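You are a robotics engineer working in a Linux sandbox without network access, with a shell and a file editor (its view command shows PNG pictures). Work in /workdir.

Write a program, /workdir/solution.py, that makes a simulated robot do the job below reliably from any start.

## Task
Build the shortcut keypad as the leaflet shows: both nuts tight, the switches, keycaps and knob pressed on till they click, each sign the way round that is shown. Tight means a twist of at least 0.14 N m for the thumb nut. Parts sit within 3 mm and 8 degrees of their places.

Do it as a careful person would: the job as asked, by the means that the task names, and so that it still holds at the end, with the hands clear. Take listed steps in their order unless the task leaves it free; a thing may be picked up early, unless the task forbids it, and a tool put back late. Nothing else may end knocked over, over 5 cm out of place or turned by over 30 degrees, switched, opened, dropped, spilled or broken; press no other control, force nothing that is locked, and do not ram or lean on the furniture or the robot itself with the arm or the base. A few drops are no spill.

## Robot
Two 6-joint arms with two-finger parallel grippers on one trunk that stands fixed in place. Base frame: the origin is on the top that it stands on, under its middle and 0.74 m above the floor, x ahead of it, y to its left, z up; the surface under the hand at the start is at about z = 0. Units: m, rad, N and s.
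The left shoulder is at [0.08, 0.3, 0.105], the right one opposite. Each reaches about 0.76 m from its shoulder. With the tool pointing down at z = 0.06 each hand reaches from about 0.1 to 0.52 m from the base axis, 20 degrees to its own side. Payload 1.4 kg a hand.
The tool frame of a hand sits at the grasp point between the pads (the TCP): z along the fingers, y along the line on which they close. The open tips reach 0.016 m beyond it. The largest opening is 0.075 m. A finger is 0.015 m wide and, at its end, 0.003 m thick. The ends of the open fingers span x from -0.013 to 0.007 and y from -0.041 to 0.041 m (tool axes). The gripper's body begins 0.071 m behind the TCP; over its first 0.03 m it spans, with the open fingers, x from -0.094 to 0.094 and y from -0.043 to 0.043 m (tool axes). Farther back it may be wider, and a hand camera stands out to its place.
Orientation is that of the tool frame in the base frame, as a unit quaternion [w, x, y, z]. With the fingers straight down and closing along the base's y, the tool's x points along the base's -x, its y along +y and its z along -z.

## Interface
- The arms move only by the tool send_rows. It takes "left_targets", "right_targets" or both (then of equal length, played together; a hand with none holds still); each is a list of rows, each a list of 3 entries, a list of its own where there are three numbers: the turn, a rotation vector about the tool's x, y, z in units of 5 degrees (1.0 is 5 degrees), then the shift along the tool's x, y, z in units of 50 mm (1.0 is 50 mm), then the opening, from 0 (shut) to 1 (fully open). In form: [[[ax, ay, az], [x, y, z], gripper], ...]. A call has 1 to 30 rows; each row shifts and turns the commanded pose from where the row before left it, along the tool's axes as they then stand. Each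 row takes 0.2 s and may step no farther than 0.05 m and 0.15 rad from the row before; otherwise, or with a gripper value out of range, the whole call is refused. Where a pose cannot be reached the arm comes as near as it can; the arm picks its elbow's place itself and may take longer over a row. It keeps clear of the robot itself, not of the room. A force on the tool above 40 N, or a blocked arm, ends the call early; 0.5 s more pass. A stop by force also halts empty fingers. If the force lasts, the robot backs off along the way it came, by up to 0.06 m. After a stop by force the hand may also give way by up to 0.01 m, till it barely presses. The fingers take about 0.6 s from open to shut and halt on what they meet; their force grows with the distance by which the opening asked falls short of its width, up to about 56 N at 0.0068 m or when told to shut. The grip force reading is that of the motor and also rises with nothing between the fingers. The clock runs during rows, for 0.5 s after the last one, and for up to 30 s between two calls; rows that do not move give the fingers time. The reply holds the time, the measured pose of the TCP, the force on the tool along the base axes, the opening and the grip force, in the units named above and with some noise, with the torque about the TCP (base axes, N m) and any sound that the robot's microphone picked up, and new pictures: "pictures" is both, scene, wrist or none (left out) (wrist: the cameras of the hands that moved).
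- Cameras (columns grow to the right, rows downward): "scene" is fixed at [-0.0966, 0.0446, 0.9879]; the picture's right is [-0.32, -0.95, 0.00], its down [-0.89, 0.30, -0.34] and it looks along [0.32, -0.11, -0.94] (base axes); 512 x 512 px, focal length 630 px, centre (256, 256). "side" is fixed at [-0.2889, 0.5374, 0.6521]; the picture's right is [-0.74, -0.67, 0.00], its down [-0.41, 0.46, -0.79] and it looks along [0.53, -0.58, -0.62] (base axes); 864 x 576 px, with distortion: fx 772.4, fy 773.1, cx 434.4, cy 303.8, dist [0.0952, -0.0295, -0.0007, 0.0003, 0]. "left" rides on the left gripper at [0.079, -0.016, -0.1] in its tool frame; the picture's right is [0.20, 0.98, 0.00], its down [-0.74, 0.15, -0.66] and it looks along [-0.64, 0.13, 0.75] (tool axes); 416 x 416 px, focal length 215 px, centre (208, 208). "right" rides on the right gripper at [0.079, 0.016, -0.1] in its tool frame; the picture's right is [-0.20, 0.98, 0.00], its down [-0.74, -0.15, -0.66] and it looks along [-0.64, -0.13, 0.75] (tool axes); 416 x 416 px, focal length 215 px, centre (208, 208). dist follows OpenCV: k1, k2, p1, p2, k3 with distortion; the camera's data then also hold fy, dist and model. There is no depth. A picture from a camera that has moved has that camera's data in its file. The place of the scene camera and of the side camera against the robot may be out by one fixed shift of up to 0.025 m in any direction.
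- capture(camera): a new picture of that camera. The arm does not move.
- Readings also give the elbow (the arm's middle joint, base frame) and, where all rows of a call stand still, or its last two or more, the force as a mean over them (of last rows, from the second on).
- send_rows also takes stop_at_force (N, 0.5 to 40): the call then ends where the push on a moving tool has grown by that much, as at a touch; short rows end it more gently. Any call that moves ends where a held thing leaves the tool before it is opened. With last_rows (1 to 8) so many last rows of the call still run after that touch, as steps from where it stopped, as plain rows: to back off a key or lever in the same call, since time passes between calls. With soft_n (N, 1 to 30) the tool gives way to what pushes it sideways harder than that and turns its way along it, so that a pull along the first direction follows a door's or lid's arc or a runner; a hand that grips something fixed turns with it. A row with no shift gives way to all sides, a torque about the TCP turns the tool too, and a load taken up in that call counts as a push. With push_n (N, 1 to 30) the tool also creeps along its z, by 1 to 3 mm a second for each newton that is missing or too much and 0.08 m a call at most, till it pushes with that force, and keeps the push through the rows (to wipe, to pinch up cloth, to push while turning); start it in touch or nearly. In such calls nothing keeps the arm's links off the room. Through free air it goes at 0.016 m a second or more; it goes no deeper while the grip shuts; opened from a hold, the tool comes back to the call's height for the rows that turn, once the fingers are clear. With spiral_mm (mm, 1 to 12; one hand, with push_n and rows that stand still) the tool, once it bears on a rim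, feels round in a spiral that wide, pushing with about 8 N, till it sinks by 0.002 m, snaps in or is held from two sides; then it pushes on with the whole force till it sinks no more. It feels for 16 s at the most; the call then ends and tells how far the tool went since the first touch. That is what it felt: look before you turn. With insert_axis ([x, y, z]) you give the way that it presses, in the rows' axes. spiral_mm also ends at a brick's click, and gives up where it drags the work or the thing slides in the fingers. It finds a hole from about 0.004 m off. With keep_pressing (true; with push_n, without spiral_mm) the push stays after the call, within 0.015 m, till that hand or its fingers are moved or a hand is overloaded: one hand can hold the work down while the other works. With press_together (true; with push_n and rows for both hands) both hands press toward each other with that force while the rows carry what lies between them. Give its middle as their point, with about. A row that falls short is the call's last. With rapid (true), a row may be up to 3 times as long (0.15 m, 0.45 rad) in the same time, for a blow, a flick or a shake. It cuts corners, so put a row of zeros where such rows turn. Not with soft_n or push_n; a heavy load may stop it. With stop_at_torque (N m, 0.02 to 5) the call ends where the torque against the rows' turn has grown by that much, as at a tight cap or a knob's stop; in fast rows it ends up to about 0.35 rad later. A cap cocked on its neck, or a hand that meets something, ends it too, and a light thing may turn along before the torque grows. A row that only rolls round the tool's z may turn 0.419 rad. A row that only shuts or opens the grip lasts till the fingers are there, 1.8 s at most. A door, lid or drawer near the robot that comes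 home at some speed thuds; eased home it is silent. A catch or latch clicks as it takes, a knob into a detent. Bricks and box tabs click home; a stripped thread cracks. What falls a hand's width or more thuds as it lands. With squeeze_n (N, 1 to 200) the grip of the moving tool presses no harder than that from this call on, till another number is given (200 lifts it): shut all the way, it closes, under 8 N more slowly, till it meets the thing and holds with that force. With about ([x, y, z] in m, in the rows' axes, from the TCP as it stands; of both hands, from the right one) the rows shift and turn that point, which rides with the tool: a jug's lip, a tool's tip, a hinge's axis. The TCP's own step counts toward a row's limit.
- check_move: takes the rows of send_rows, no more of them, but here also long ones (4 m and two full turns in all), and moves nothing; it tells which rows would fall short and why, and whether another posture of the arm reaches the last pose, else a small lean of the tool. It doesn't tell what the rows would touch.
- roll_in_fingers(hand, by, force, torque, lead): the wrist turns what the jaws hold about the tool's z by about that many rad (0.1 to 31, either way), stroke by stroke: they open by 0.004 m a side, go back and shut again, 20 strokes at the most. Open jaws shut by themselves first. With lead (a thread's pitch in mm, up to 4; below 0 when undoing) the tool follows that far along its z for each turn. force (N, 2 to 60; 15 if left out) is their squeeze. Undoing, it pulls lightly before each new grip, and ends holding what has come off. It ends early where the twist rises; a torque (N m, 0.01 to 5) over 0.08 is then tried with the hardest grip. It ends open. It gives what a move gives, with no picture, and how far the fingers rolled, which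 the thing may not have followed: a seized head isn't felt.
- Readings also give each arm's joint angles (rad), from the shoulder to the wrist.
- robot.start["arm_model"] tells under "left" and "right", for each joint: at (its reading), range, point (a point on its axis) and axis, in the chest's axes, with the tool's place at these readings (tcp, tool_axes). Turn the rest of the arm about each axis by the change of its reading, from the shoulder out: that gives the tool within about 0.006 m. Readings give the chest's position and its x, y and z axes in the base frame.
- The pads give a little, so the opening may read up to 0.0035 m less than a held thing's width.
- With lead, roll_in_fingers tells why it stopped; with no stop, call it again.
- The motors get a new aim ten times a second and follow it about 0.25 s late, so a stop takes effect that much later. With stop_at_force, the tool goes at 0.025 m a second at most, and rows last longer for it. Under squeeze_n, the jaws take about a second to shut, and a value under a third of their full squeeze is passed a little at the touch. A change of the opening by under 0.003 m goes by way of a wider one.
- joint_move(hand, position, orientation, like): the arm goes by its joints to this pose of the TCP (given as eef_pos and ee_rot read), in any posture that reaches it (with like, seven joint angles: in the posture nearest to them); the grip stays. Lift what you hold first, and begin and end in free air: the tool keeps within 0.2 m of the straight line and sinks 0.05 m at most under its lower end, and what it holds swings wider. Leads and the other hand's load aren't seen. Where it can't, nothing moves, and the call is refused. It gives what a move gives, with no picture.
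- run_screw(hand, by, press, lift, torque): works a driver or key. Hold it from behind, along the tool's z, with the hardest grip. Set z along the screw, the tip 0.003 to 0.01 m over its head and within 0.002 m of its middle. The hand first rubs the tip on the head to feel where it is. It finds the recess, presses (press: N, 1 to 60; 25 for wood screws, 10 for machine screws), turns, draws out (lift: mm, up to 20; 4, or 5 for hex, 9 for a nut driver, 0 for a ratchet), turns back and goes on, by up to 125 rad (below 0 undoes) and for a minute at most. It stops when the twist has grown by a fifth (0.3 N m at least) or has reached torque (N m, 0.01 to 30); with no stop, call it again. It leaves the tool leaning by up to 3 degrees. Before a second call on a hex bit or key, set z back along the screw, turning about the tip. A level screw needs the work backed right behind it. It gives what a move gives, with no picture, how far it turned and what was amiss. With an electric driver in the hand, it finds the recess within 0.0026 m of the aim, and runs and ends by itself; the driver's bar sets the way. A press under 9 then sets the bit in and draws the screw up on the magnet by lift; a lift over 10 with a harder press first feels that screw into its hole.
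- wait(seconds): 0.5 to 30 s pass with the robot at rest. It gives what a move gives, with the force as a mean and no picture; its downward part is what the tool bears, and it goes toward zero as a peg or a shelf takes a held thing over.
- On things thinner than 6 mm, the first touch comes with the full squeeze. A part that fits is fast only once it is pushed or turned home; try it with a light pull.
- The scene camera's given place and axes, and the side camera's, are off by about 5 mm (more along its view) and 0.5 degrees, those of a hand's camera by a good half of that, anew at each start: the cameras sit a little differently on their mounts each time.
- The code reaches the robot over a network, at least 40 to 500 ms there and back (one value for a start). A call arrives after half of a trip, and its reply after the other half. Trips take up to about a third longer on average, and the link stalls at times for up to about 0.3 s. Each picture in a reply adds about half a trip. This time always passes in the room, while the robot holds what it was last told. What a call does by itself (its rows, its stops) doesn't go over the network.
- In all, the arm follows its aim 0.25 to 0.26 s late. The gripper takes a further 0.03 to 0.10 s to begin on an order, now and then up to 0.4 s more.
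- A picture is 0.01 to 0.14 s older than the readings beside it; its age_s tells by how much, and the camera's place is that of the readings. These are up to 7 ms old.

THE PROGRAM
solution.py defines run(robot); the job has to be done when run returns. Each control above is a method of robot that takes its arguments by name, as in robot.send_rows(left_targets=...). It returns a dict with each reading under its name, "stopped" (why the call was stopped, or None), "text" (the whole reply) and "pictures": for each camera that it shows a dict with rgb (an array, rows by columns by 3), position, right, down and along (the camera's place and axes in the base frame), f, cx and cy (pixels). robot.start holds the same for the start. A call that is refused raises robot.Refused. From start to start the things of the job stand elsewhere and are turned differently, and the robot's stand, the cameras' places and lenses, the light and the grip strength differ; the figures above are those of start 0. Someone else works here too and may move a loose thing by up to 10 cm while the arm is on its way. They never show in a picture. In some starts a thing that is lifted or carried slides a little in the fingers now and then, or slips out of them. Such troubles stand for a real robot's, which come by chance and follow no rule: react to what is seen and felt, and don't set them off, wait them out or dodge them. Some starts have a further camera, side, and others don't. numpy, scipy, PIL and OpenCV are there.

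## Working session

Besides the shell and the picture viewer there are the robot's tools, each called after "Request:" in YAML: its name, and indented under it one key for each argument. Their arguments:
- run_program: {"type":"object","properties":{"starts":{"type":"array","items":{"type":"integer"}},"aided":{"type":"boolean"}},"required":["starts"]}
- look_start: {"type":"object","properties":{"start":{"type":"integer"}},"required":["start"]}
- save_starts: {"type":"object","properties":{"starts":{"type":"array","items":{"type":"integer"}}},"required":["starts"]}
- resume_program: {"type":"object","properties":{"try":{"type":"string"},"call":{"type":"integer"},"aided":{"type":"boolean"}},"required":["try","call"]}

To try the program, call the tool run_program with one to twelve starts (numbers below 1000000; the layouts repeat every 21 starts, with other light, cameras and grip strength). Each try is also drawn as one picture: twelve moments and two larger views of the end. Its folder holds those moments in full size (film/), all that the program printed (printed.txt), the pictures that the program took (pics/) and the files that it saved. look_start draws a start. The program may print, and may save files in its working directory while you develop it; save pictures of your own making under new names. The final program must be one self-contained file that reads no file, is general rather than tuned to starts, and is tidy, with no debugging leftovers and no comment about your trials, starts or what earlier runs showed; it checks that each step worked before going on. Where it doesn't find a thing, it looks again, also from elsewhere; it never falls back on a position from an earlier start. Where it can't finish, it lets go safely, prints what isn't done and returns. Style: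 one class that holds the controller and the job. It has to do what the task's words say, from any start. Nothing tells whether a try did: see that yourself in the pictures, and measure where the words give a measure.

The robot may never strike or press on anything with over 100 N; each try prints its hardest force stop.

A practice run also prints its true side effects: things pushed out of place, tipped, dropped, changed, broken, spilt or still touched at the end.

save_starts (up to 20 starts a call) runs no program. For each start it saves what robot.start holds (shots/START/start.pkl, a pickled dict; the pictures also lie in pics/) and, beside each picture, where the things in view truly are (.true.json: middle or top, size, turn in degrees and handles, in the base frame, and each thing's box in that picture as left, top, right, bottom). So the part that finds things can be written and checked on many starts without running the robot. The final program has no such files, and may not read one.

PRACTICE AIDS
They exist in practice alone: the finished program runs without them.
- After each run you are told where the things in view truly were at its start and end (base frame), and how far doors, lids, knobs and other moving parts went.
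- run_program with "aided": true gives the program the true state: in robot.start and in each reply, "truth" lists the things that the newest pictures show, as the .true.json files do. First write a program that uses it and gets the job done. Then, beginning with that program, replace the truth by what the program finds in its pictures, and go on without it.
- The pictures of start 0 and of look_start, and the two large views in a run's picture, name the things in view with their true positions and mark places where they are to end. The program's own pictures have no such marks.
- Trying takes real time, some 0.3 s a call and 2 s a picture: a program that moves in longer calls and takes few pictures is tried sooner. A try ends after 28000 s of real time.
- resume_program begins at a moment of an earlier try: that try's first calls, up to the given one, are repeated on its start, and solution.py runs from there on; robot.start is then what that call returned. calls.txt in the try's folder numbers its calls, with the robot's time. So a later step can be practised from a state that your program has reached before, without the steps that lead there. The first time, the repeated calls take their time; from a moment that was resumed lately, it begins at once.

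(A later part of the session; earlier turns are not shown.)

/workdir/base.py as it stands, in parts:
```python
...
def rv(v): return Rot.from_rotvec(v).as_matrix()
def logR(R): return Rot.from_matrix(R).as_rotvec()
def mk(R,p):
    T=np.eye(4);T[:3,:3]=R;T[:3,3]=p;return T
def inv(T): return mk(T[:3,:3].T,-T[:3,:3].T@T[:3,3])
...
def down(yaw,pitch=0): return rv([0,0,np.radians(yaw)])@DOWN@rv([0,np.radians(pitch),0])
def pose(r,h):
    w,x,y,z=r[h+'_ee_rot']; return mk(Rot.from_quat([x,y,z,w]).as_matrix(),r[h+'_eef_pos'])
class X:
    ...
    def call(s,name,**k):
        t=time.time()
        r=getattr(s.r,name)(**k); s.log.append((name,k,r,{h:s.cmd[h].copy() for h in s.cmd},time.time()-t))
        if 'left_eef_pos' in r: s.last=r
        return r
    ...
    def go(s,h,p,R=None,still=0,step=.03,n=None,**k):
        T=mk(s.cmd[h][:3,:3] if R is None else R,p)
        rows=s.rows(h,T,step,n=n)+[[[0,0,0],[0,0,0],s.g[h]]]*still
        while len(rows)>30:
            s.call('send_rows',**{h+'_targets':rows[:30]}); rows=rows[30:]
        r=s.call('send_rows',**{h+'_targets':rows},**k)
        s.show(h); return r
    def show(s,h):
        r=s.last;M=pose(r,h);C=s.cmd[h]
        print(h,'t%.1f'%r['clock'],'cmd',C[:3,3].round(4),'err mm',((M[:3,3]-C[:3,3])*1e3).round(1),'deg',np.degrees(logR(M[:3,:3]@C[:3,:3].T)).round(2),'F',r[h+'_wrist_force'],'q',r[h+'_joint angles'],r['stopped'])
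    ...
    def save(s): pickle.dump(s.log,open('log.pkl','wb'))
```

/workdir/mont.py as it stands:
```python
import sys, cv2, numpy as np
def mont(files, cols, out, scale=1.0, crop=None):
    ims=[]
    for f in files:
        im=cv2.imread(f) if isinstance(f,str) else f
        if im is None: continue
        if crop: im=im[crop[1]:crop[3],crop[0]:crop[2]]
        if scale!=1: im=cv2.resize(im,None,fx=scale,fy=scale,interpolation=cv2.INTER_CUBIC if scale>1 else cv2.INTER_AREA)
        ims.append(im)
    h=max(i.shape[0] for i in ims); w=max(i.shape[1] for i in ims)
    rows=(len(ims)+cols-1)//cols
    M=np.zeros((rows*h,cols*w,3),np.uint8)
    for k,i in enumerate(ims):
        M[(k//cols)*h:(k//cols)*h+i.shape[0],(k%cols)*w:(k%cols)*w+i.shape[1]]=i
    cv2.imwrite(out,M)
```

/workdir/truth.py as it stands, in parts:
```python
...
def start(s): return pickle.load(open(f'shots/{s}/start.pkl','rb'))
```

View /workdir/view/a.png

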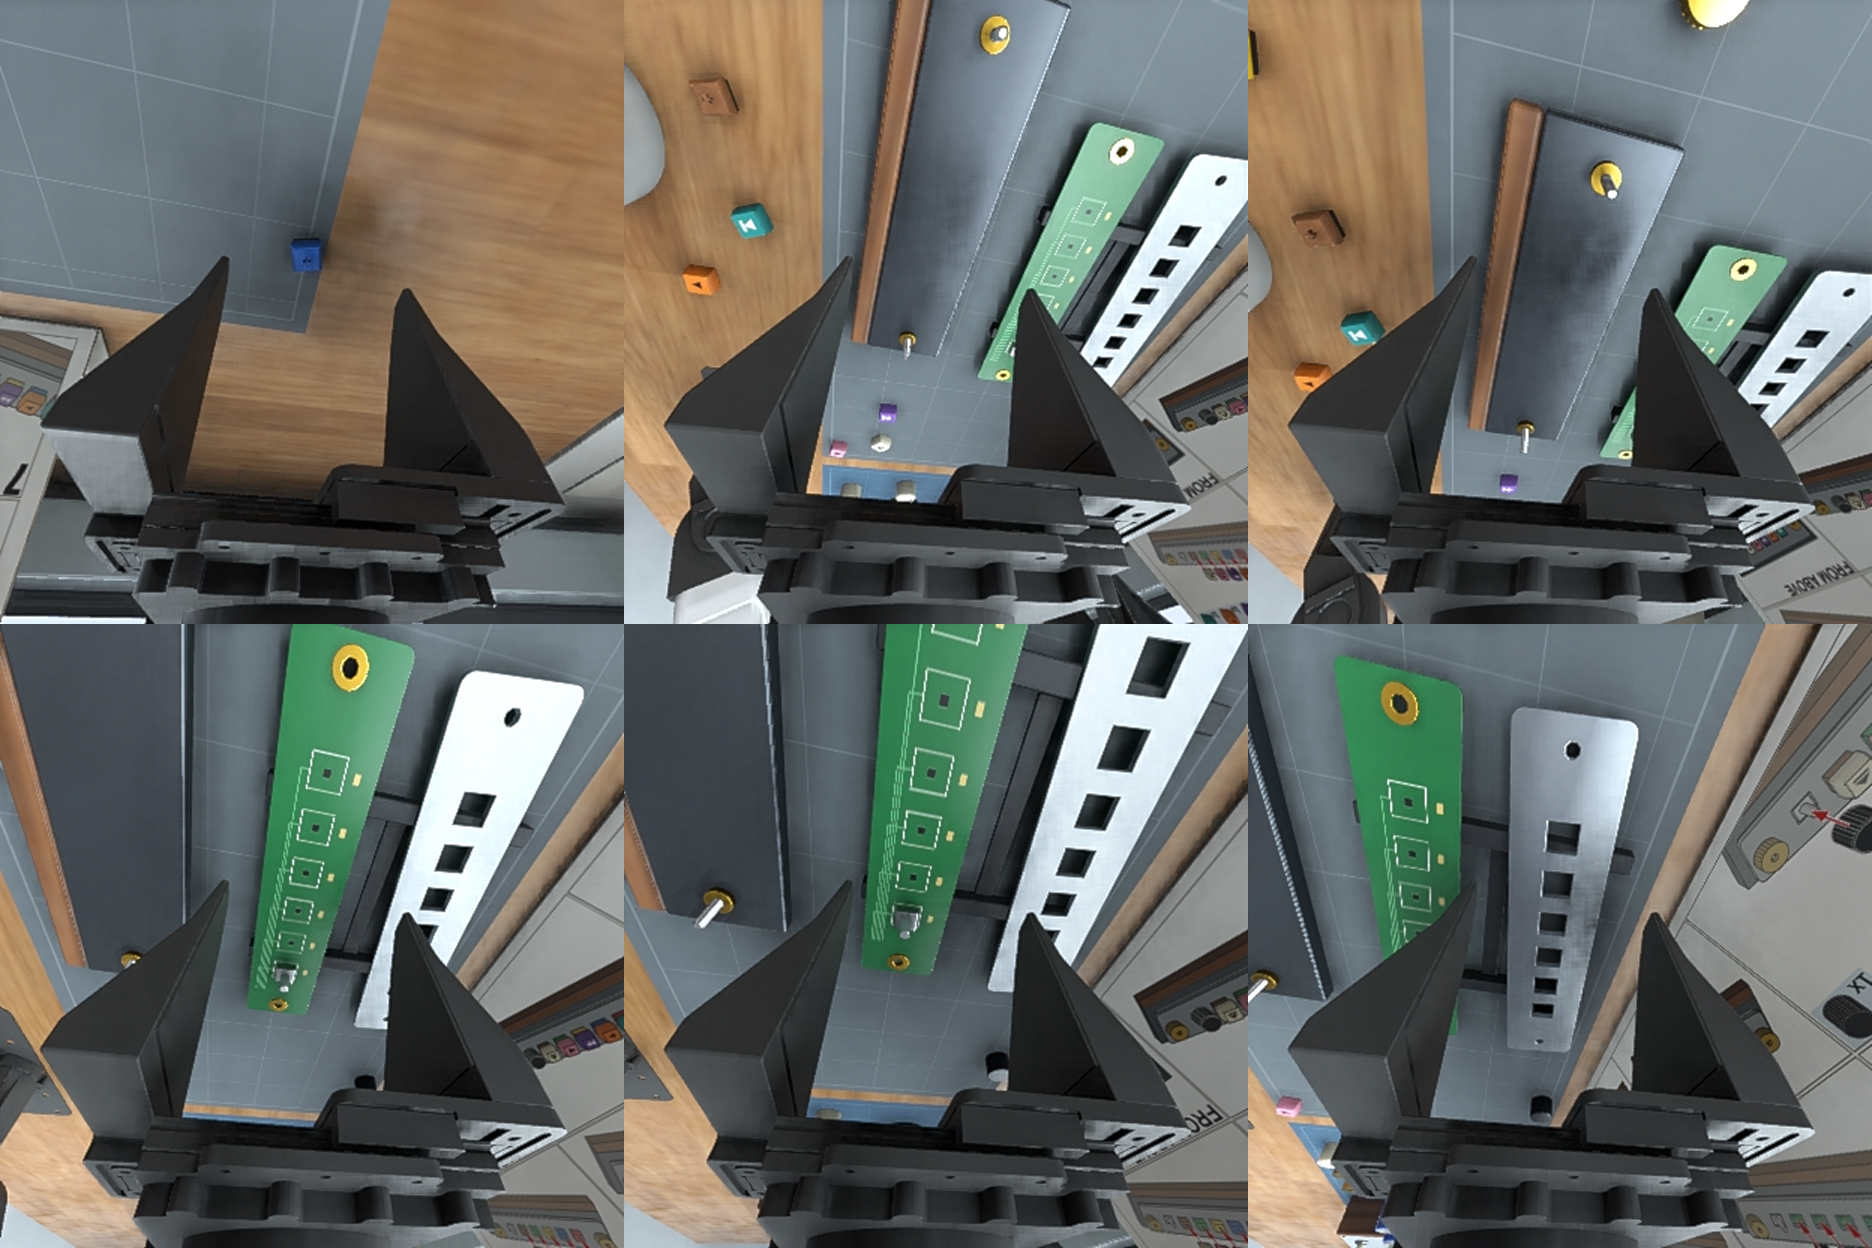

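View /workdir/view/b.png

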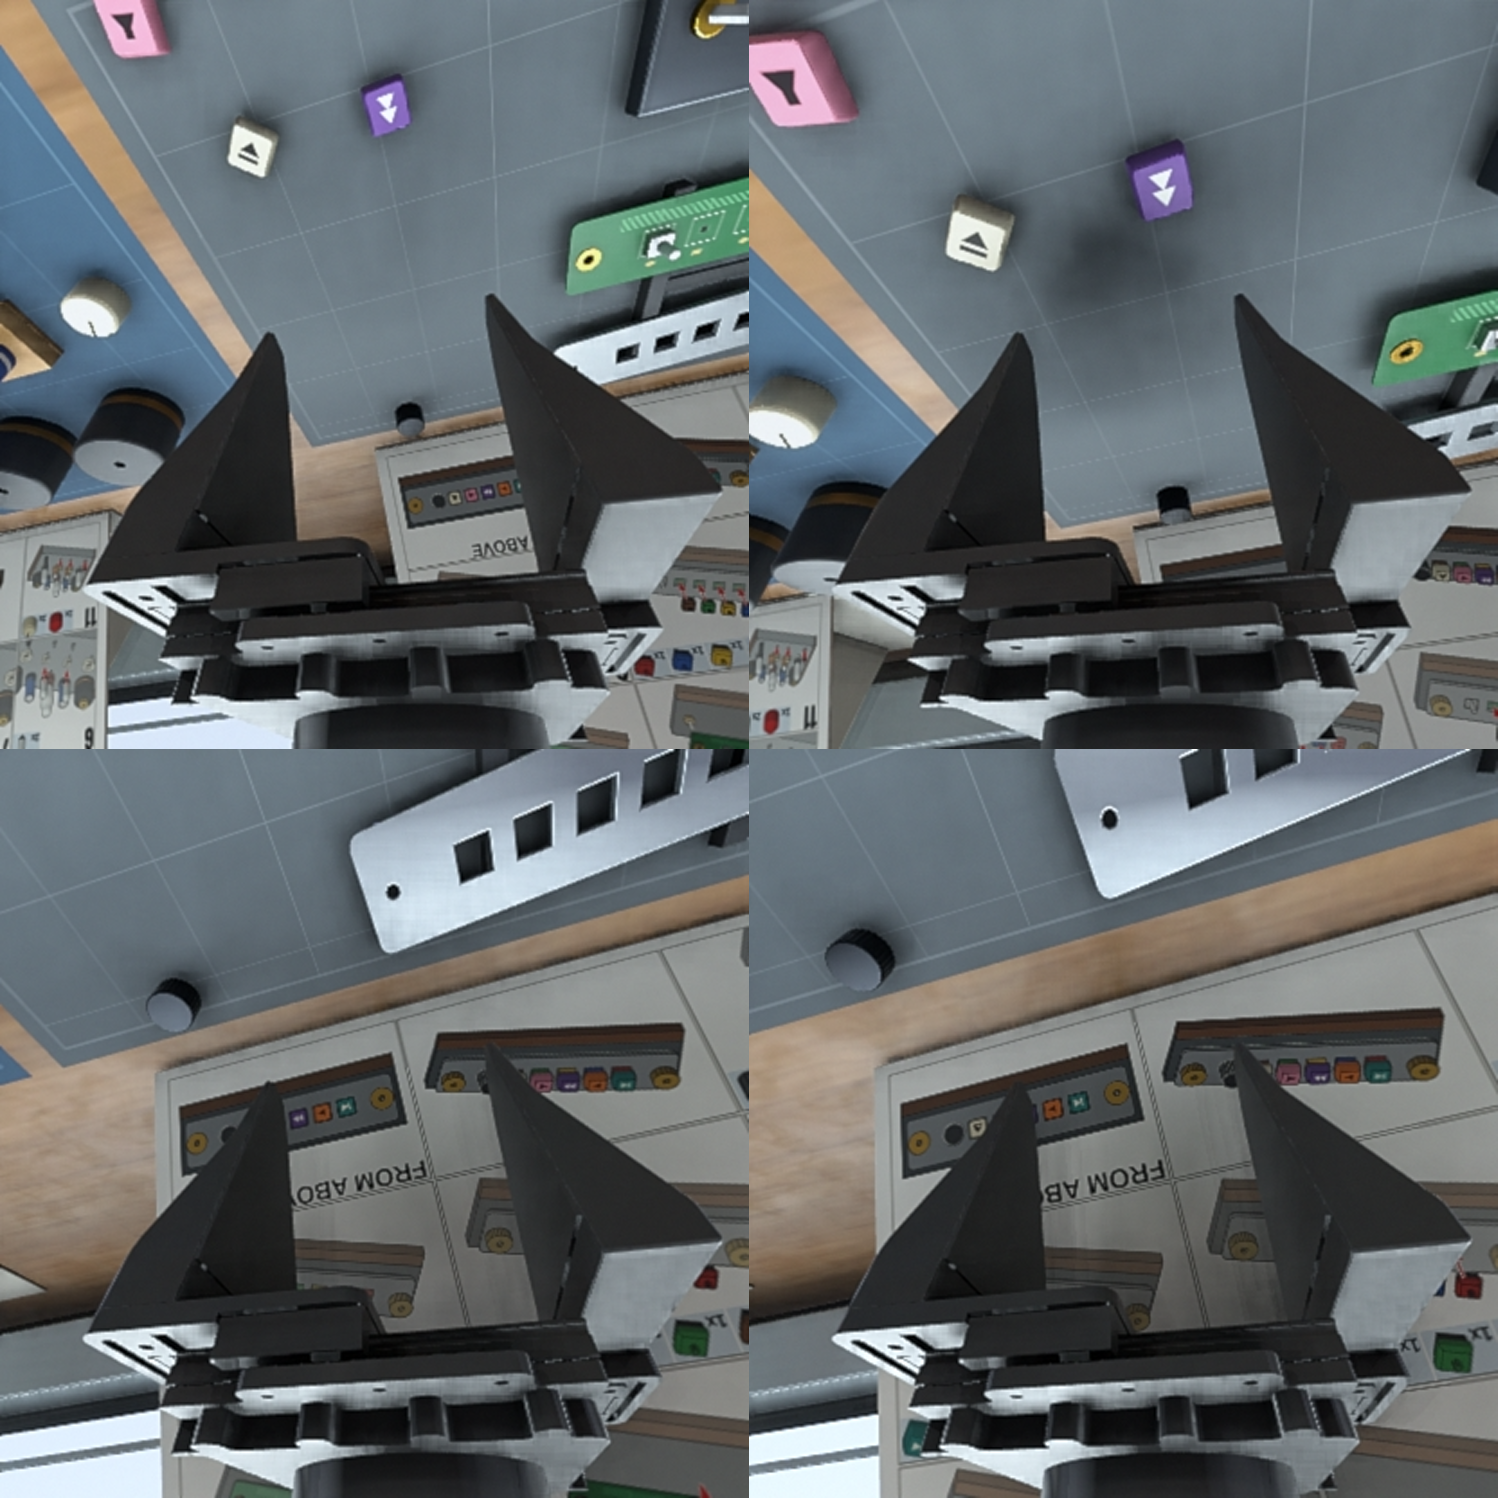

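```bash
cd /workdir; cat >> base.py <<'E'
IDX=[0,1,3,4,5,6]
class Kin:
    def __init__(s,start,h):
        m=start['arm_model'][h]; c=np.array([0,0,.105])
        s.at=np.array(m['at'])[IDX]; s.lim=np.array(m['range'])[IDX]
        s.pt=np.array(m['point'])[IDX]+c; s.ax=np.array(m['axis'])[IDX]; s.ax/=np.linalg.norm(s.ax,axis=1)[:,None]
        s.T0=mk(Rot.from_matrix(np.array(m['tool_axes']).T).as_matrix(),np.array(m['tcp'])+c)
    def fk(s,q,jac=False):
        Rs=Rot.from_rotvec(s.ax*(q-s.at)[:,None]).as_matrix(); R=np.eye(3);p=np.zeros(3);A=[];P=[]
        for i in range(6):
            A.append(R@s.ax[i]);P.append(R@s.pt[i]+p)
            p=p+R@(s.pt[i]-Rs[i]@s.pt[i]);R=R@Rs[i]
        T=mk(R,p)@s.T0
        if not jac: return T
        A=np.array(A);P=np.array(P)
        return T,np.vstack([np.cross(A,T[:3,3]-P).T,A.T]),A,P
    def ik(s,T,q=None):
        if q is None:
            w=T[:3,3]-.166*T[:3,2]-.044*T[:3,0]; az=np.arctan2(w[1]-s.pt[0,1],w[0]-s.pt[0,0]); sg=s.ax[0,2]
            yaw=np.arctan2(-T[0,1],T[1,1]); d=(az-yaw+np.pi)%(2*np.pi)-np.pi
            q=np.array([az*sg,.3,1.6,1.2,1.57,d*sg])
        q=q.copy()
        for i in range(40):
            M,J,_,_=s.fk(q,True); e=np.r_[T[:3,3]-M[:3,3],logR(T[:3,:3]@M[:3,:3].T)]
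            if np.abs(e).max()<1e-7: return q
            d=np.linalg.solve(J.T@J+1e-8*np.eye(6),J.T@e); q+=d*min(1,.5/np.abs(d).max())
        return None
    def margin(s,q): return -9 if q is None else np.minimum(q-s.lim[:,0],s.lim[:,1]-q).min()
def jq(r,h): return np.array(r[h+'_joint angles'])[IDX]
class Y(X):
    def __init__(s,robot):
        super().__init__(robot); s.k={h:Kin(robot.start,h) for h in s.cmd}
        for h in s.cmd: s.cmd[h]=s.k[h].fk(s.k[h].at)
    def goj(s,h,p,R,still=0,show=True,**k):
        K=s.k[h];q0=K.ik(s.cmd[h],jq(s.last,h));q1=K.ik(mk(R,p))
        if K.margin(q1)<.04: print('unreachable',p);return None
        n=1
        while True:
            Ts=[K.fk(q0+(q1-q0)*i/n) for i in range(n+1)]
            if all(np.linalg.norm(a[:3,3]-b[:3,3])<.04 and np.linalg.norm(logR(a[:3,:3].T@b[:3,:3]))<.14 for a,b in zip(Ts,Ts[1:])):break
            n+=1
        rows=sum([s.rows(h,T,n=1) for T in Ts[1:]],[])+[[[0,0,0],[0,0,0],s.g[h]]]*still
        while len(rows)>30:
            s.call('send_rows',**{h+'_targets':rows[:30]}); rows=rows[30:]
        r=s.call('send_rows',**{h+'_targets':rows},**k)
        if show: s.show(h)
        return r
E
python3 -c "
from base import *
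L=pickle.load(open('runs/003_start0/log.pkl','rb'))
for h in ['left','right']:
    K=Kin(L[0][2],h)
    for l in L[1:-1:3]:
        r=l[2];M=pose(r,h);T=K.fk(jq(r,h));print(((M-T)[:3,3]*1e3).round(1),np.degrees(logR(M[:3,:3]@T[:3,:3].T)).round(2), end=' ')
        if h in r['pictures']:
            p=r['pictures'][h];C=mk(np.c_[p['right'],p['down'],p['along']],p['position']);print((inv(M)@C)[:3].round(4).tolist())
        else: print()
K=Kin(L[0][2],'left')
print((inv(K.T0)@np.c_[K.pt,np.ones(6)].T).T.round(4))
for z in [.01,.03,.06,.1,.15,.2]:
  for yaw in [0,90]:
    ok=[r for r in np.arange(0.02,.7,.005) if K.margin(K.ik(mk(down(yaw),[.06+r,.3,z])))>.02]
    print(z,yaw,ok[0].round(3),ok[-1].round(3))
"

```

```text
[-0.4 -0.3 -0. ] [-0.07  0.02 -0.06] 
[-0.1  0.1 -0.2] [-0.05  0.08 -0.06] 
[ 0.  -0.4 -0.2] [-0.05 -0.01 -0.02] [[0.2048, -0.7383, -0.6426, 0.0791], [0.9788, 0.1559, 0.1327, -0.0164], [0.0022, -0.6562, 0.7546, -0.1007]]
[-0.3  0.1 -0.3] [0.06 0.1  0.06] [[0.2043, -0.7369, -0.6443, 0.0791], [0.9789, 0.1545, 0.1338, -0.0164], [0.0009, -0.6581, 0.7529, -0.1009]]
[-0.1  0.1  0.2] [-0.04 -0.06  0.  ] [[0.2044, -0.7372, -0.6441, 0.0786], [0.9788, 0.1556, 0.1327, -0.0161], [0.0023, -0.6575, 0.7534, -0.1006]]
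[0.1 0.  0.1] [ 0.   -0.08 -0.03] 
[ 0.6  0.1 -0. ] [ 0.   -0.08  0.11] 
[ 0.1  0.5 -0.1] [ 0.09 -0.09  0.06] 
[ 0.1  0.5 -0.1] [ 0.09 -0.09  0.06] 
[ 0.1  0.4 -0.1] [ 0.09 -0.09  0.06] 
[ 0.1  0.4 -0.1] [ 0.09 -0.09  0.06] 
[ 0.1  0.5 -0.1] [ 0.09 -0.09  0.06] 
[ 0.3  0.2 -0. ] [-0.02  0.03 -0.  ] [[-0.2011, -0.7395, -0.6424, 0.0786], [0.9795, -0.1515, -0.1322, 0.0154], [0.0004, -0.6559, 0.7548, -0.1006]]
[ 0.2  0.1 -0. ] [-0.02 -0.05  0.05] [[-0.2028, -0.7398, -0.6415, 0.0783], [0.9792, -0.1517, -0.1348, 0.016], [0.0024, -0.6554, 0.7552, -0.1008]]
[[ 3.364e-01  6.100e-03  5.880e-02  1.000e+00]
 [ 3.171e-01  5.600e-03  1.760e-02  1.000e+00]
 [ 2.076e-01  2.500e-03 -2.226e-01  1.000e+00]
 [-4.400e-02 -6.000e-04 -2.403e-01  1.000e+00]
 [-8.350e-02 -5.000e-04 -1.664e-01  1.000e+00]
 [-4.400e-02 -0.000e+00 -1.311e-01  1.000e+00]]
0.01 0 0.02 0.465
0.01 90 0.02 0.51
0.03 0 0.02 0.455
0.03 90 0.02 0.5
0.06 0 0.02 0.44
0.06 90 0.025 0.48
0.1 0 0.04 0.405
0.1 90 0.075 0.45
0.15 0 0.115 0.335
0.15 90 0.15 0.375Traceback (most recent call last):
  File "<string>", line 16, in <module>
    print(z,yaw,ok[0].round(3),ok[-1].round(3))
                ~~^^^
IndexError: list index out of range
```

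```bash
cd /workdir; cat > e2.py <<'E'
def run(robot):
    x=Y(robot); rng=np.random.default_rng(0)
    try:
      for h,sg in(('left',1),('right',-1)):
        K=x.k[h]; n=0
        x.goj(h,[.3,.25*sg,.11],down(0))
        poses=[]
        while len(poses)<30:
            yaw=rng.uniform(-170,40)*sg; R=down(yaw,rng.uniform(-25,5))@rv([np.radians(rng.uniform(-12,12)),0,0])
            aim=np.array([rng.uniform(.22,.36),rng.uniform(-.1,.04),0]); z=rng.uniform(.065,.13)
            p=aim-R@np.array([.02,0,0]); p[2]=z
            p[:2]+=rng.uniform(-.08,.08,2)
            if p[0]>.34 or p[0]<.15 or K.margin(K.ik(mk(R,p)))<.06: continue
            if (p+R@[-.1,0,-.09])[0]>.43 or (p+R@[.1,0,-.09])[0]>.43: continue
            poses.append((p,R))
        for p,R in poses: x.goj(h,p,R,still=1,pictures='wrist')
        x.goj(h,[.3,-.03 if h=='right' else -.0,.075],down(-90*sg),still=1,pictures='wrist')
        p=x.cmd[h][:3,3].copy()
        for ax in range(3):
            for d in [1,1,1,1,1,1,-1,-1,-1,-1,-1,-1,-1,-1,1,1]:
                p[ax]+=d*.001; x.go(h,p,pictures='wrist' if h=='left' else 'none')
        x.goj(h,[.3,.3*sg,.11],down(0))
      h='right'
      for p,R in [([.36,-.17,.12],down(0,-30)),([.40,-.17,.12],down(0,-45)),([.36,-.15,.10],down(20,-45))]:
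        print(R[:,2])
        x.goj(h,p,R,still=1,pictures='wrist')
      x.goj(h,[.3,-.3,.11],down(0))
    finally: x.save()
E
python3 -c "
from base import *
print(down(0,-30).round(2))"; cat base.py e2.py > solution.py
```

```text
[[-0.87  0.    0.5 ]
 [ 0.    1.    0.  ]
 [-0.5   0.   -0.87]]
```

```bash
cd /workdir; python3 - <<'E'
s=open('e2.py').read()
s=s.replace("[([.36,-.17,.12],down(0,-30)),([.40,-.17,.12],down(0,-45)),([.36,-.15,.10],down(20,-45))]","[([.38,-.2,.11],down(0,-20)),([.43,-.19,.08],down(0,-30)),([.44,-.18,.07],down(0,-35)),([.45,-.18,.08],down(0,-45)),([.46,-.19,.09],down(10,-50)),([.38,-.2,.11],down(0,-20))]")
open('e2.py','w').write(s)
E
cat base.py e2.py > solution.py
```

```text
(no output)
```

Request:
run_program:
  starts: [0,21]

```text
start 0: the program ran to its end; ended at 282 s after 169 calls; force stops 0; side effects: none; picture: runs/004_start0/film.png
truly, at the start (base frame, m): keypad base middle [0.202, -0.019, 0.019], turned -92.0 degrees; circuit board middle [0.297, -0.05, 0.019], turned -90.0 degrees; switch plate middle [0.371, -0.051, 0.012], turned -85.0 degrees; thumb nut middle [0.233, 0.14, 0.007], turned -83.0 degrees; thumb nut middle [0.014, 0.071, 0.007], turned 162.0 degrees; red key switch middle [0.007, 0.189, 0.008], turned -52.0 degrees; blue key switch middle [0.358, 0.239, 0.008], turned 14.0 degrees; yellow key switch middle [0.068, 0.091, 0.008], turned -13.0 degrees; green key switch middle [0.037, 0.137, 0.008], turned -5.0 degrees; brown key switch middle [0.084, 0.023, 0.008], turned -74.0 degrees; teal keycap middle [0.093, -0.043, 0.006], turned 22.0 degrees; orange keycap middle [0.052, -0.096, 0.006], turned -179.0 degrees; purple keycap middle [0.203, -0.235, 0.006], turned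 2.0 degrees; pink keycap middle [0.155, -0.318, 0.006], turned 169.0 degrees; cream keycap middle [0.202, -0.295, 0.006], turned 50.0 degrees; knurled knob middle [0.401, -0.263, 0.009], turned 60.0 degrees
truly, at the end (base frame, m): keypad base middle [0.202, -0.019, 0.019], turned -92.0 degrees; circuit board middle [0.297, -0.05, 0.019], turned -90.0 degrees; switch plate middle [0.371, -0.051, 0.012], turned -85.0 degrees; thumb nut middle [0.233, 0.14, 0.007], turned -83.0 degrees; thumb nut middle [0.014, 0.071, 0.007], turned 162.0 degrees; red key switch middle [0.007, 0.189, 0.008], turned -52.0 degrees; blue key switch middle [0.358, 0.239, 0.008], turned 14.0 degrees; yellow key switch middle [0.068, 0.091, 0.008], turned -13.0 degrees; green key switch middle [0.037, 0.137, 0.008], turned -5.0 degrees; brown key switch middle [0.084, 0.023, 0.008], turned -74.0 degrees; teal keycap middle [0.093, -0.043, 0.006], turned 22.0 degrees; orange keycap middle [0.052, -0.096, 0.006], turned -179.0 degrees; purple keycap middle [0.203, -0.235, 0.006], turned 2.0 degrees; pink keycap middle [0.155, -0.318, 0.006], turned 169.0 degrees; cream keycap middle [0.202, -0.295, 0.006], turned 50.0 degrees; knurled knob middle [0.401, -0.263, 0.009], turned 60.0 degrees
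2] q [0.92, 0.494, 0.0, 1.4, 1.255, 1.573, -0.651] None
right t263.9 cmd [ 0.3   -0.03   0.076] err mm [-0.2  0.2  0.5] deg [-0.32  0.   -0.  ] F [0.3, 0.1, 0.8] q [0.92, 0.494, 0.0, 1.401, 1.251, 1.573, -0.651] None
right t264.7 cmd [ 0.3   -0.03   0.075] err mm [-0.3  0.2  0.6] deg [-0.32  0.   -0.  ] F [0.4, 1.2, -0.3] q [0.92, 0.492, 0.0, 1.405, 1.248, 1.573, -0.651] None
right t265.6 cmd [ 0.3   -0.03   0.074] err mm [-0.3  0.1  1.6] deg [-0.32  0.   -0.  ] F [0.1, 0.4, 0.8] q [0.92, 0.492, 0.0, 1.405, 1.248, 1.573, -0.651] None
right t266.4 cmd [ 0.3   -0.03   0.073] err mm [-0.2  0.1  1.4] deg [-0.32  0.   -0.  ] F [0.7, 0.7, 0.2] q [0.92, 0.492, 0.0, 1.41, 1.243, 1.573, -0.651] None
right t267.3 cmd [ 0.3   -0.03   0.074] err mm [-0.2  0.1  0.3] deg [-0.32  0.   -0.  ] F [1.2, 0.9, 0.0] q [0.92, 0.492, 0.0, 1.41, 1.243, 1.573, -0.651] None
right t268.3 cmd [ 0.3   -0.03   0.075] err mm [-0.2  0.1 -0.6] deg [-0.32  0.   -0.  ] F [-0.4, 1.3, 0.8] q [0.92, 0.492, 0.0, 1.41, 1.243, 1.573, -0.651] None
right t271.4 cmd [ 0.3  -0.3   0.11] err mm [4.  0.9 0.5] deg [-0.46 -0.11  0.8 ] F [2.0, 0.2, 1.4] q [0.009, 0.059, 0.0, 1.822, 1.258, 1.578, -0.005] None
[ 0.34202014  0.         -0.93969262]
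right t273.0 cmd [ 0.38 -0.2   0.11] err mm [-4.3 -0.8 -0.2] deg [-0.04  0.77  0.23] F [0.2, -0.2, 0.0] q [0.316, 0.089, 0.0, 1.787, 0.946, 1.67, 0.295] None
[ 0.5        0.        -0.8660254]
right t274.5 cmd [ 0.43 -0.19  0.08] err mm [0.  0.  5.3] deg [ 0.31 -0.02 -0.27] F [0.3, -0.3, 0.8] q [0.325, 0.152, 0.0, 1.859, 0.63, 1.73, 0.29] None
[ 0.57357644  0.         -0.81915204]
right t275.6 cmd [ 0.44 -0.18  0.07] err mm [ 0.  -0.5  2.2] deg [0.15 0.34 0.29] F [-0.3, 0.4, 0.6] q [0.353, 0.152, 0.0, 1.941, 0.471, 1.763, 0.291] None
[ 0.70710678  0.         -0.70710678]
right t276.9 cmd [ 0.45 -0.18  0.08] err mm [ 1.   0.6 -1.6] deg [ 0.24  0.84 -0.27] F [1.3, 0.7, 0.0] q [0.374, 0.084, 0.0, 2.07, 0.251, 1.829, 0.281] None
[ 0.75440651  0.13302222 -0.64278761]
right t278.3 cmd [ 0.46 -0.19  0.09] err mm [ 0.3  2.2 -1.8] deg [-0.19  0.51 -0.19] F [1.8, 1.3, 0.5] q [0.305, 0.028, 0.0, 2.152, 0.103, 1.672, 0.086] None
[ 0.34202014  0.         -0.93969262]
right t280.0 cmd [ 0.38 -0.2   0.11] err mm [-1.4 -0.4 -0.2] deg [0.09 0.08 0.13] F [-1.5, -1.0, -0.1] q [0.316, 0.087, 0.0, 1.791, 0.929, 1.674, 0.297] None
right t281.6 cmd [ 0.3  -0.3   0.11] err mm [ 4.2  1.5 -1.6] deg [-0.57 -0.23 -0.23] F [0.0, -0.5, -0.1] q [0.01, 0.059, 0.0, 1.829, 1.25, 1.581, 0.014] None

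start 21: the program ran to its end; ended at 265 s after 169 calls; force stops 0; side effects: none; picture: runs/004_start21/film.png
truly, at the start (base frame, m): keypad base middle [0.202, -0.019, 0.019], turned -92.0 degrees; circuit board middle [0.297, -0.05, 0.019], turned -90.0 degrees; switch plate middle [0.371, -0.051, 0.012], turned -85.0 degrees; thumb nut middle [0.233, 0.14, 0.007], turned -83.0 degrees; thumb nut middle [0.014, 0.071, 0.007], turned 162.0 degrees; red key switch middle [0.007, 0.189, 0.008], turned -52.0 degrees; blue key switch middle [0.358, 0.239, 0.008], turned 14.0 degrees; yellow key switch middle [0.068, 0.091, 0.008], turned -13.0 degrees; green key switch middle [0.037, 0.137, 0.008], turned -5.0 degrees; brown key switch middle [0.084, 0.023, 0.008], turned -74.0 degrees; teal keycap middle [0.093, -0.043, 0.006], turned 22.0 degrees; orange keycap middle [0.052, -0.096, 0.006], turned -179.0 degrees; purple keycap middle [0.203, -0.235, 0.006], turned 2.0 degrees; pink keycap middle [0.155, -0.318, 0.006], turned 169.0 degrees; cream keycap middle [0.202, -0.295, 0.006], turned 50.0 degrees; knurled knob middle [0.401, -0.263, 0.009], turned 60.0 degrees
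truly, at the end (base frame, m): keypad base middle [0.202, -0.019, 0.019], turned -92.0 degrees; circuit board middle [0.297, -0.05, 0.019], turned -90.0 degrees; switch plate middle [0.371, -0.051, 0.012], turned -85.0 degrees; thumb nut middle [0.233, 0.14, 0.007], turned -83.0 degrees; thumb nut middle [0.014, 0.071, 0.007], turned 162.0 degrees; red key switch middle [0.007, 0.189, 0.008], turned -52.0 degrees; blue key switch middle [0.358, 0.239, 0.008], turned 14.0 degrees; yellow key switch middle [0.068, 0.091, 0.008], turned -13.0 degrees; green key switch middle [0.037, 0.137, 0.008], turned -5.0 degrees; brown key switch middle [0.084, 0.023, 0.008], turned -74.0 degrees; teal keycap middle [0.093, -0.043, 0.006], turned 22.0 degrees; orange keycap middle [0.052, -0.096, 0.006], turned -179.0 degrees; purple keycap middle [0.203, -0.235, 0.006], turned 2.0 degrees; pink keycap middle [0.155, -0.318, 0.006], turned 169.0 degrees; cream keycap middle [0.202, -0.295, 0.006], turned 50.0 degrees; knurled knob middle [0.401, -0.263, 0.009], turned 60.0 degrees
[0.92, 0.499, 0.0, 1.401, 1.258, 1.574, -0.654] None
right t248.4 cmd [ 0.3   -0.03   0.076] err mm [-0.8 -0.9 -1.4] deg [-0.73  0.41  0.16] F [0.9, 0.9, 0.7] q [0.92, 0.499, 0.0, 1.401, 1.255, 1.574, -0.654] None
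right t249.2 cmd [ 0.3   -0.03   0.075] err mm [-0.7 -1.  -0.5] deg [-0.73  0.41  0.16] F [0.4, 0.1, 0.1] q [0.92, 0.499, 0.0, 1.401, 1.255, 1.574, -0.654] None
right t249.9 cmd [ 0.3   -0.03   0.074] err mm [-0.2 -0.1  0.4] deg [-0.57  0.24  0.16] F [0.6, 0.9, 0.4] q [0.92, 0.499, 0.0, 1.403, 1.251, 1.574, -0.654] None
right t250.7 cmd [ 0.3   -0.03   0.073] err mm [0.3 0.6 1. ] deg [-0.41  0.08  0.16] F [0.2, 1.4, 0.8] q [0.92, 0.499, 0.0, 1.405, 1.246, 1.574, -0.654] None
right t251.5 cmd [ 0.3   -0.03   0.074] err mm [0.  0.8 0. ] deg [-0.41  0.08  0.16] F [0.4, 0.1, 0.2] q [0.92, 0.497, 0.0, 1.405, 1.246, 1.574, -0.654] None
right t252.3 cmd [ 0.3   -0.03   0.075] err mm [-0.1  0.7 -1. ] deg [-0.49  0.16  0.16] F [-0.2, 0.4, -0.5] q [0.922, 0.499, 0.0, 1.405, 1.246, 1.573, -0.654] None
right t255.4 cmd [ 0.3  -0.3   0.11] err mm [ 2.8  0.5 -0.2] deg [-0.34  0.    0.69] F [0.9, 0.8, 0.4] q [0.007, 0.059, 0.0, 1.826, 1.258, 1.576, -0.005] None
[ 0.34202014  0.         -0.93969262]
right t256.9 cmd [ 0.38 -0.2   0.11] err mm [-4.3 -1.1 -1.4] deg [0.17 0.55 0.38] F [-0.1, -0.4, 0.0] q [0.314, 0.084, 0.0, 1.799, 0.934, 1.67, 0.293] None
[ 0.5        0.        -0.8660254]
right t258.2 cmd [ 0.43 -0.19  0.08] err mm [0.4 2.4 5.1] deg [ 0.39 -0.13 -0.13] F [0.1, 0.6, 1.4] q [0.33, 0.155, 0.0, 1.857, 0.627, 1.73, 0.291] None
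[ 0.57357644  0.         -0.81915204]
right t259.2 cmd [ 0.44 -0.18  0.07] err mm [-0.2  2.1  1.1] deg [0.04 0.2  0.25] F [0.9, 0.4, 0.4] q [0.361, 0.154, 0.0, 1.943, 0.468, 1.77, 0.298] None
[ 0.70710678  0.         -0.70710678]
right t260.4 cmd [ 0.45 -0.18  0.08] err mm [ 0.7  1.  -2.7] deg [ 0.24  0.69 -0.27] F [1.6, 0.3, -1.0] q [0.375, 0.086, 0.0, 2.075, 0.244, 1.831, 0.281] None
[ 0.75440651  0.13302222 -0.64278761]
right t261.7 cmd [ 0.46 -0.19  0.09] err mm [-0.2  2.5 -1.8] deg [-0.39  0.49 -0.03] F [2.6, 0.4, -0.2] q [0.309, 0.026, 0.0, 2.154, 0.103, 1.679, 0.084] None
[ 0.34202014  0.         -0.93969262]
right t263.3 cmd [ 0.38 -0.2   0.11] err mm [-0.8 -1.4 -0.8] deg [ 0.05 -0.15  0.36] F [0.0, -0.5, -1.4] q [0.314, 0.087, 0.0, 1.794, 0.925, 1.674, 0.288] None
right t264.7 cmd [ 0.3  -0.3   0.11] err mm [ 4.   2.1 -0.4] deg [-0.57 -0.23 -0.23] F [0.3, 0.1, -0.6] q [0.012, 0.059, 0.0, 1.826, 1.255, 1.581, 0.016] None
```

```bash
cd /workdir; ls runs; ls -la runs/*/log.pkl
```

```text
003_start0
004_start0
004_start21
-rw-r--r-- 1 agent agent 11214807 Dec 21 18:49 runs/003_start0/log.pkl
-rw-r--r-- 1 agent agent 64024468 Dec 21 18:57 runs/004_start0/log.pkl
-rw-r--r-- 1 agent agent 64025179 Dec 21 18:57 runs/004_start21/log.pkl
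```

```bash
cd /workdir; python3 -c "
from mont import *
import glob
fs=sorted(glob.glob('runs/004_start0/pics/*right.png'))[-6:]
mont(fs[1:5],2,'view/a.png',1.2)
"; grep -n "t2[0-9][0-9]\|t1[0-9][0-9]" runs/004_start0/printed.txt | sed -n 1,52p | cut -c1-100 | awk '{$1="";print}' | sed -n 8,52p | cut -c1-90
```

```text
 t106.7 cmd [0.3 0.002 0.075] err mm [-1.1 1.6 -3.5] deg [0.89 0.57 0. ] F [-0.1, 0.8, -0
 t107.6 cmd [0.3 0.001 0.075] err mm [-0.8 2.3 -2.9] deg [0.73 0.4 0.08] F [-1.0, 2.1, 0.
 t108.5 cmd [0.3 0. 0.075] err mm [ 0.3 0.9 -0.6] deg [0.41 0.08 0. ] F [-1.1, 0.6, -1
 t109.5 cmd [ 0.3 -0.001 0.075] err mm [0.6 1. 0.4] deg [ 0.24 -0.08 0. ] F [-0.8, 1.8,
 t110.4 cmd [ 0.3 -0.002 0.075] err mm [1.5 0.8 2.2] deg [-0.08 -0.24 0. ] F [-0.2, 2.0,
 t111.4 cmd [ 0.3 -0.001 0.075] err mm [ 1.7 -0.4 2.3] deg [-0.08 -0.24 0. ] F [-1.0, 1
 t112.3 cmd [0.3 0. 0.075] err mm [ 1.7 -1.6 2.4] deg [-0.16 -0.32 0. ] F [0.5, -0.3,
 t113.2 cmd [0.3 0. 0.076] err mm [ 1.4 -1.2 1.4] deg [-0.08 -0.24 0. ] F [-0.1, -0.2
 t114.2 cmd [0.3 0. 0.077] err mm [ 1.2 -0.9 0.6] deg [ 0. -0.16 0. ] F [-0.4, 0.4,
 t115.1 cmd [0.3 0. 0.078] err mm [ 0.8 0.3 -0.2] deg [0.16 0. 0. ] F [-1.5, 1.2, -1
 t116.1 cmd [0.3 0. 0.079] err mm [ 0.8 0.1 -1.2] deg [0.16 0. 0. ] F [-0.3, 0.2, -0
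 t117.0 cmd [0.3 0. 0.08] err mm [ 0.6 1.4 -1.9] deg [0.41 0.08 0.16] F [-0.8, 0.4, -1.2]
 t117.9 cmd [0.3 0. 0.081] err mm [ 0.5 0.9 -2.3] deg [0.41 0.08 0. ] F [0.2, 0.7, -0.
 t118.8 cmd [0.3 0. 0.08] err mm [ 0.7 0.7 -1.3] deg [0.32 0. 0. ] F [-0.9, 1.8, -1.0]
 t119.8 cmd [0.3 0. 0.079] err mm [ 0.7 0.6 -0.4] deg [0.32 0. 0. ] F [-0.6, 0.5, -0
 t120.7 cmd [0.3 0. 0.078] err mm [0.8 0.5 0.5] deg [0.32 0. 0. ] F [-0.3, -0.8, 0.3]
 t121.6 cmd [0.3 0. 0.077] err mm [1. 0.2 1.6] deg [0.16 0. 0. ] F [0.2, -0.7, 0.5]
 t122.5 cmd [0.3 0. 0.076] err mm [ 1.3 -0.3 2.4] deg [ 0.08 -0.08 0. ] F [0.3, 0.8,
 t123.5 cmd [0.3 0. 0.075] err mm [ 1.2 -0.2 3.5] deg [ 0.08 -0.08 0. ] F [-0.1, -0.2
 t124.4 cmd [0.3 0. 0.074] err mm [ 1.2 -0.6 3.5] deg [ 0.08 -0.08 0. ] F [-0.6, -0.6
 t125.3 cmd [0.3 0. 0.073] err mm [0.7 0.1 3. ] deg [0.16 0. 0. ] F [-0.1, 0.1, -0.7]
 t126.3 cmd [0.3 0. 0.074] err mm [0.7 0.1 2. ] deg [0.16 0. 0. ] F [0.5, -0.7, 0.9]
 t127.2 cmd [0.3 0. 0.075] err mm [0.4 0.1 1.1] deg [0.16 0. 0. ] F [0.3, 0.1, 0.5] q
 t130.4 cmd [0.3 0.3 0.11] err mm [ 1.2 -0.5 -0.1] deg [ 0.23 0.46 -0.57] F [0.7, 0.0, 0.1
 t131.7 cmd [ 0.3 -0.25 0.11] err mm [ 1.8 -0.6 -0.3] deg [0.34 0.69 0.11] F [1.4, -0.1, 0
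 t135.1 cmd [ 0.2776 -0.009 0.1089] err mm [ 0.1 -4.5 1.9] deg [-0.25 -0.06 -0.83] F [-1.
 t137.5 cmd [ 0.2956 -0.0299 0.1048] err mm [-1.2 1.3 0.6] deg [ 0.27 -0.02 0.78] F [0.8
 t140.2 cmd [ 0.2341 -0.0485 0.1145] err mm [ 3.9 1.2 -2.9] deg [-0.41 -0.51 -0.94] F [1.0
 t143.6 cmd [ 0.2916 -0.0253 0.0819] err mm [-4.2 -0.8 1.1] deg [-0.01 0.62 0.49] F [-0.
 t146.3 cmd [0.3342 0.0561 0.0855] err mm [-1.8 0.4 3. ] deg [-0.25 -0.5 -0.08] F [-2.0,
 t148.8 cmd [ 0.3317 -0.0295 0.1235] err mm [-1. 2.7 -2. ] deg [-0.57 0.55 0.73] F [1.6
 t152.0 cmd [0.2797 0.0499 0.0826] err mm [ 1.4 -2.6 1. ] deg [-0.35 -0.2 -0.85] F [-1.8,
 t154.8 cmd [ 0.2622 -0.1241 0.07 ] err mm [ 0.7 4.2 -1.6] deg [0.49 0.03 0.58] F [0.7, 0
 t157.1 cmd [ 0.2601 -0.1044 0.0881] err mm [ 0.8 1.2 -0. ] deg [-0.11 0.39 0.72] F [0.5
 t158.8 cmd [ 0.2569 -0.0021 0.1079] err mm [ 1.1 -2.9 0.4] deg [ 0.12 -0.47 0.07] F [-0.
 t161.0 cmd [ 0.326 -0.0873 0.086 ] err mm [-2.4 0.1 1.6] deg [-0.26 -0.58 -0.26] F [-0.
 t166.0 cmd [0.2308 0.0272 0.1031] err mm [ 2.9 -0.7 -3.3] deg [-0.8 -0.06 -0.86] F [0.8, 
 t170.8 cmd [0.2845 0.0267 0.0929] err mm [-2.7 2.6 3.5] deg [0.3 0. 1.02] F [-0.9, -0.
 t172.3 cmd [0.2519 0.1023 0.1139] err mm [-0.2 -1. 2.1] deg [0.23 0.56 0.22] F [0.6, 1.1,
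 t176.9 cmd [ 0.3138 -0.0164 0.1041] err mm [-0.6 1.2 -3.2] deg [-0.87 0.32 -0.13] F [0.9
 t179.2 cmd [0.3378 0.0963 0.0763] err mm [ 2.2 2.1 10.5] deg [ 1.35 -0.41 0.23] F [0.9, 0
 t181.3 cmd [ 0.3126 -0.0536 0.0923] err mm [ 2.4 5.4 -1. ] deg [-0.06 -0.41 0.15] F [2.4
 t186.9 cmd [0.252 0.0315 0.0793] err mm [-0.2 0.3 -2.3] deg [-0.47 0.78 0.27] F [1.0,
 t191.3 cmd [ 0.3212 -0.0027 0.0707] err mm [-3.5 -2.1 0.5] deg [-0.46 0.18 -0.26] F [-1
 t195.3 cmd [ 0.2945 -0.0784 0.1204] err mm [ 0.5 5.3 -1. ] deg [0.28 0.25 1.04] F [1.2,
```

View /workdir/view/a.png

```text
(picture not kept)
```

```bash
cd /workdir; python3 -c "
from mont import *
import glob
out=[]
for s in (0,21):
  fs=sorted(glob.glob(f'runs/004_start{s}/pics/*right.png'))[-6:]
  im=cv2.imread(fs[4])[50:190,0:250]
  out.append(cv2.resize(im[::-1,::-1],None,fx=4.5,fy=4.5,interpolation=cv2.INTER_LANCZOS4)[60:520])
mont(out,1,'view/a.png')
"
```

```text
(no output)
```

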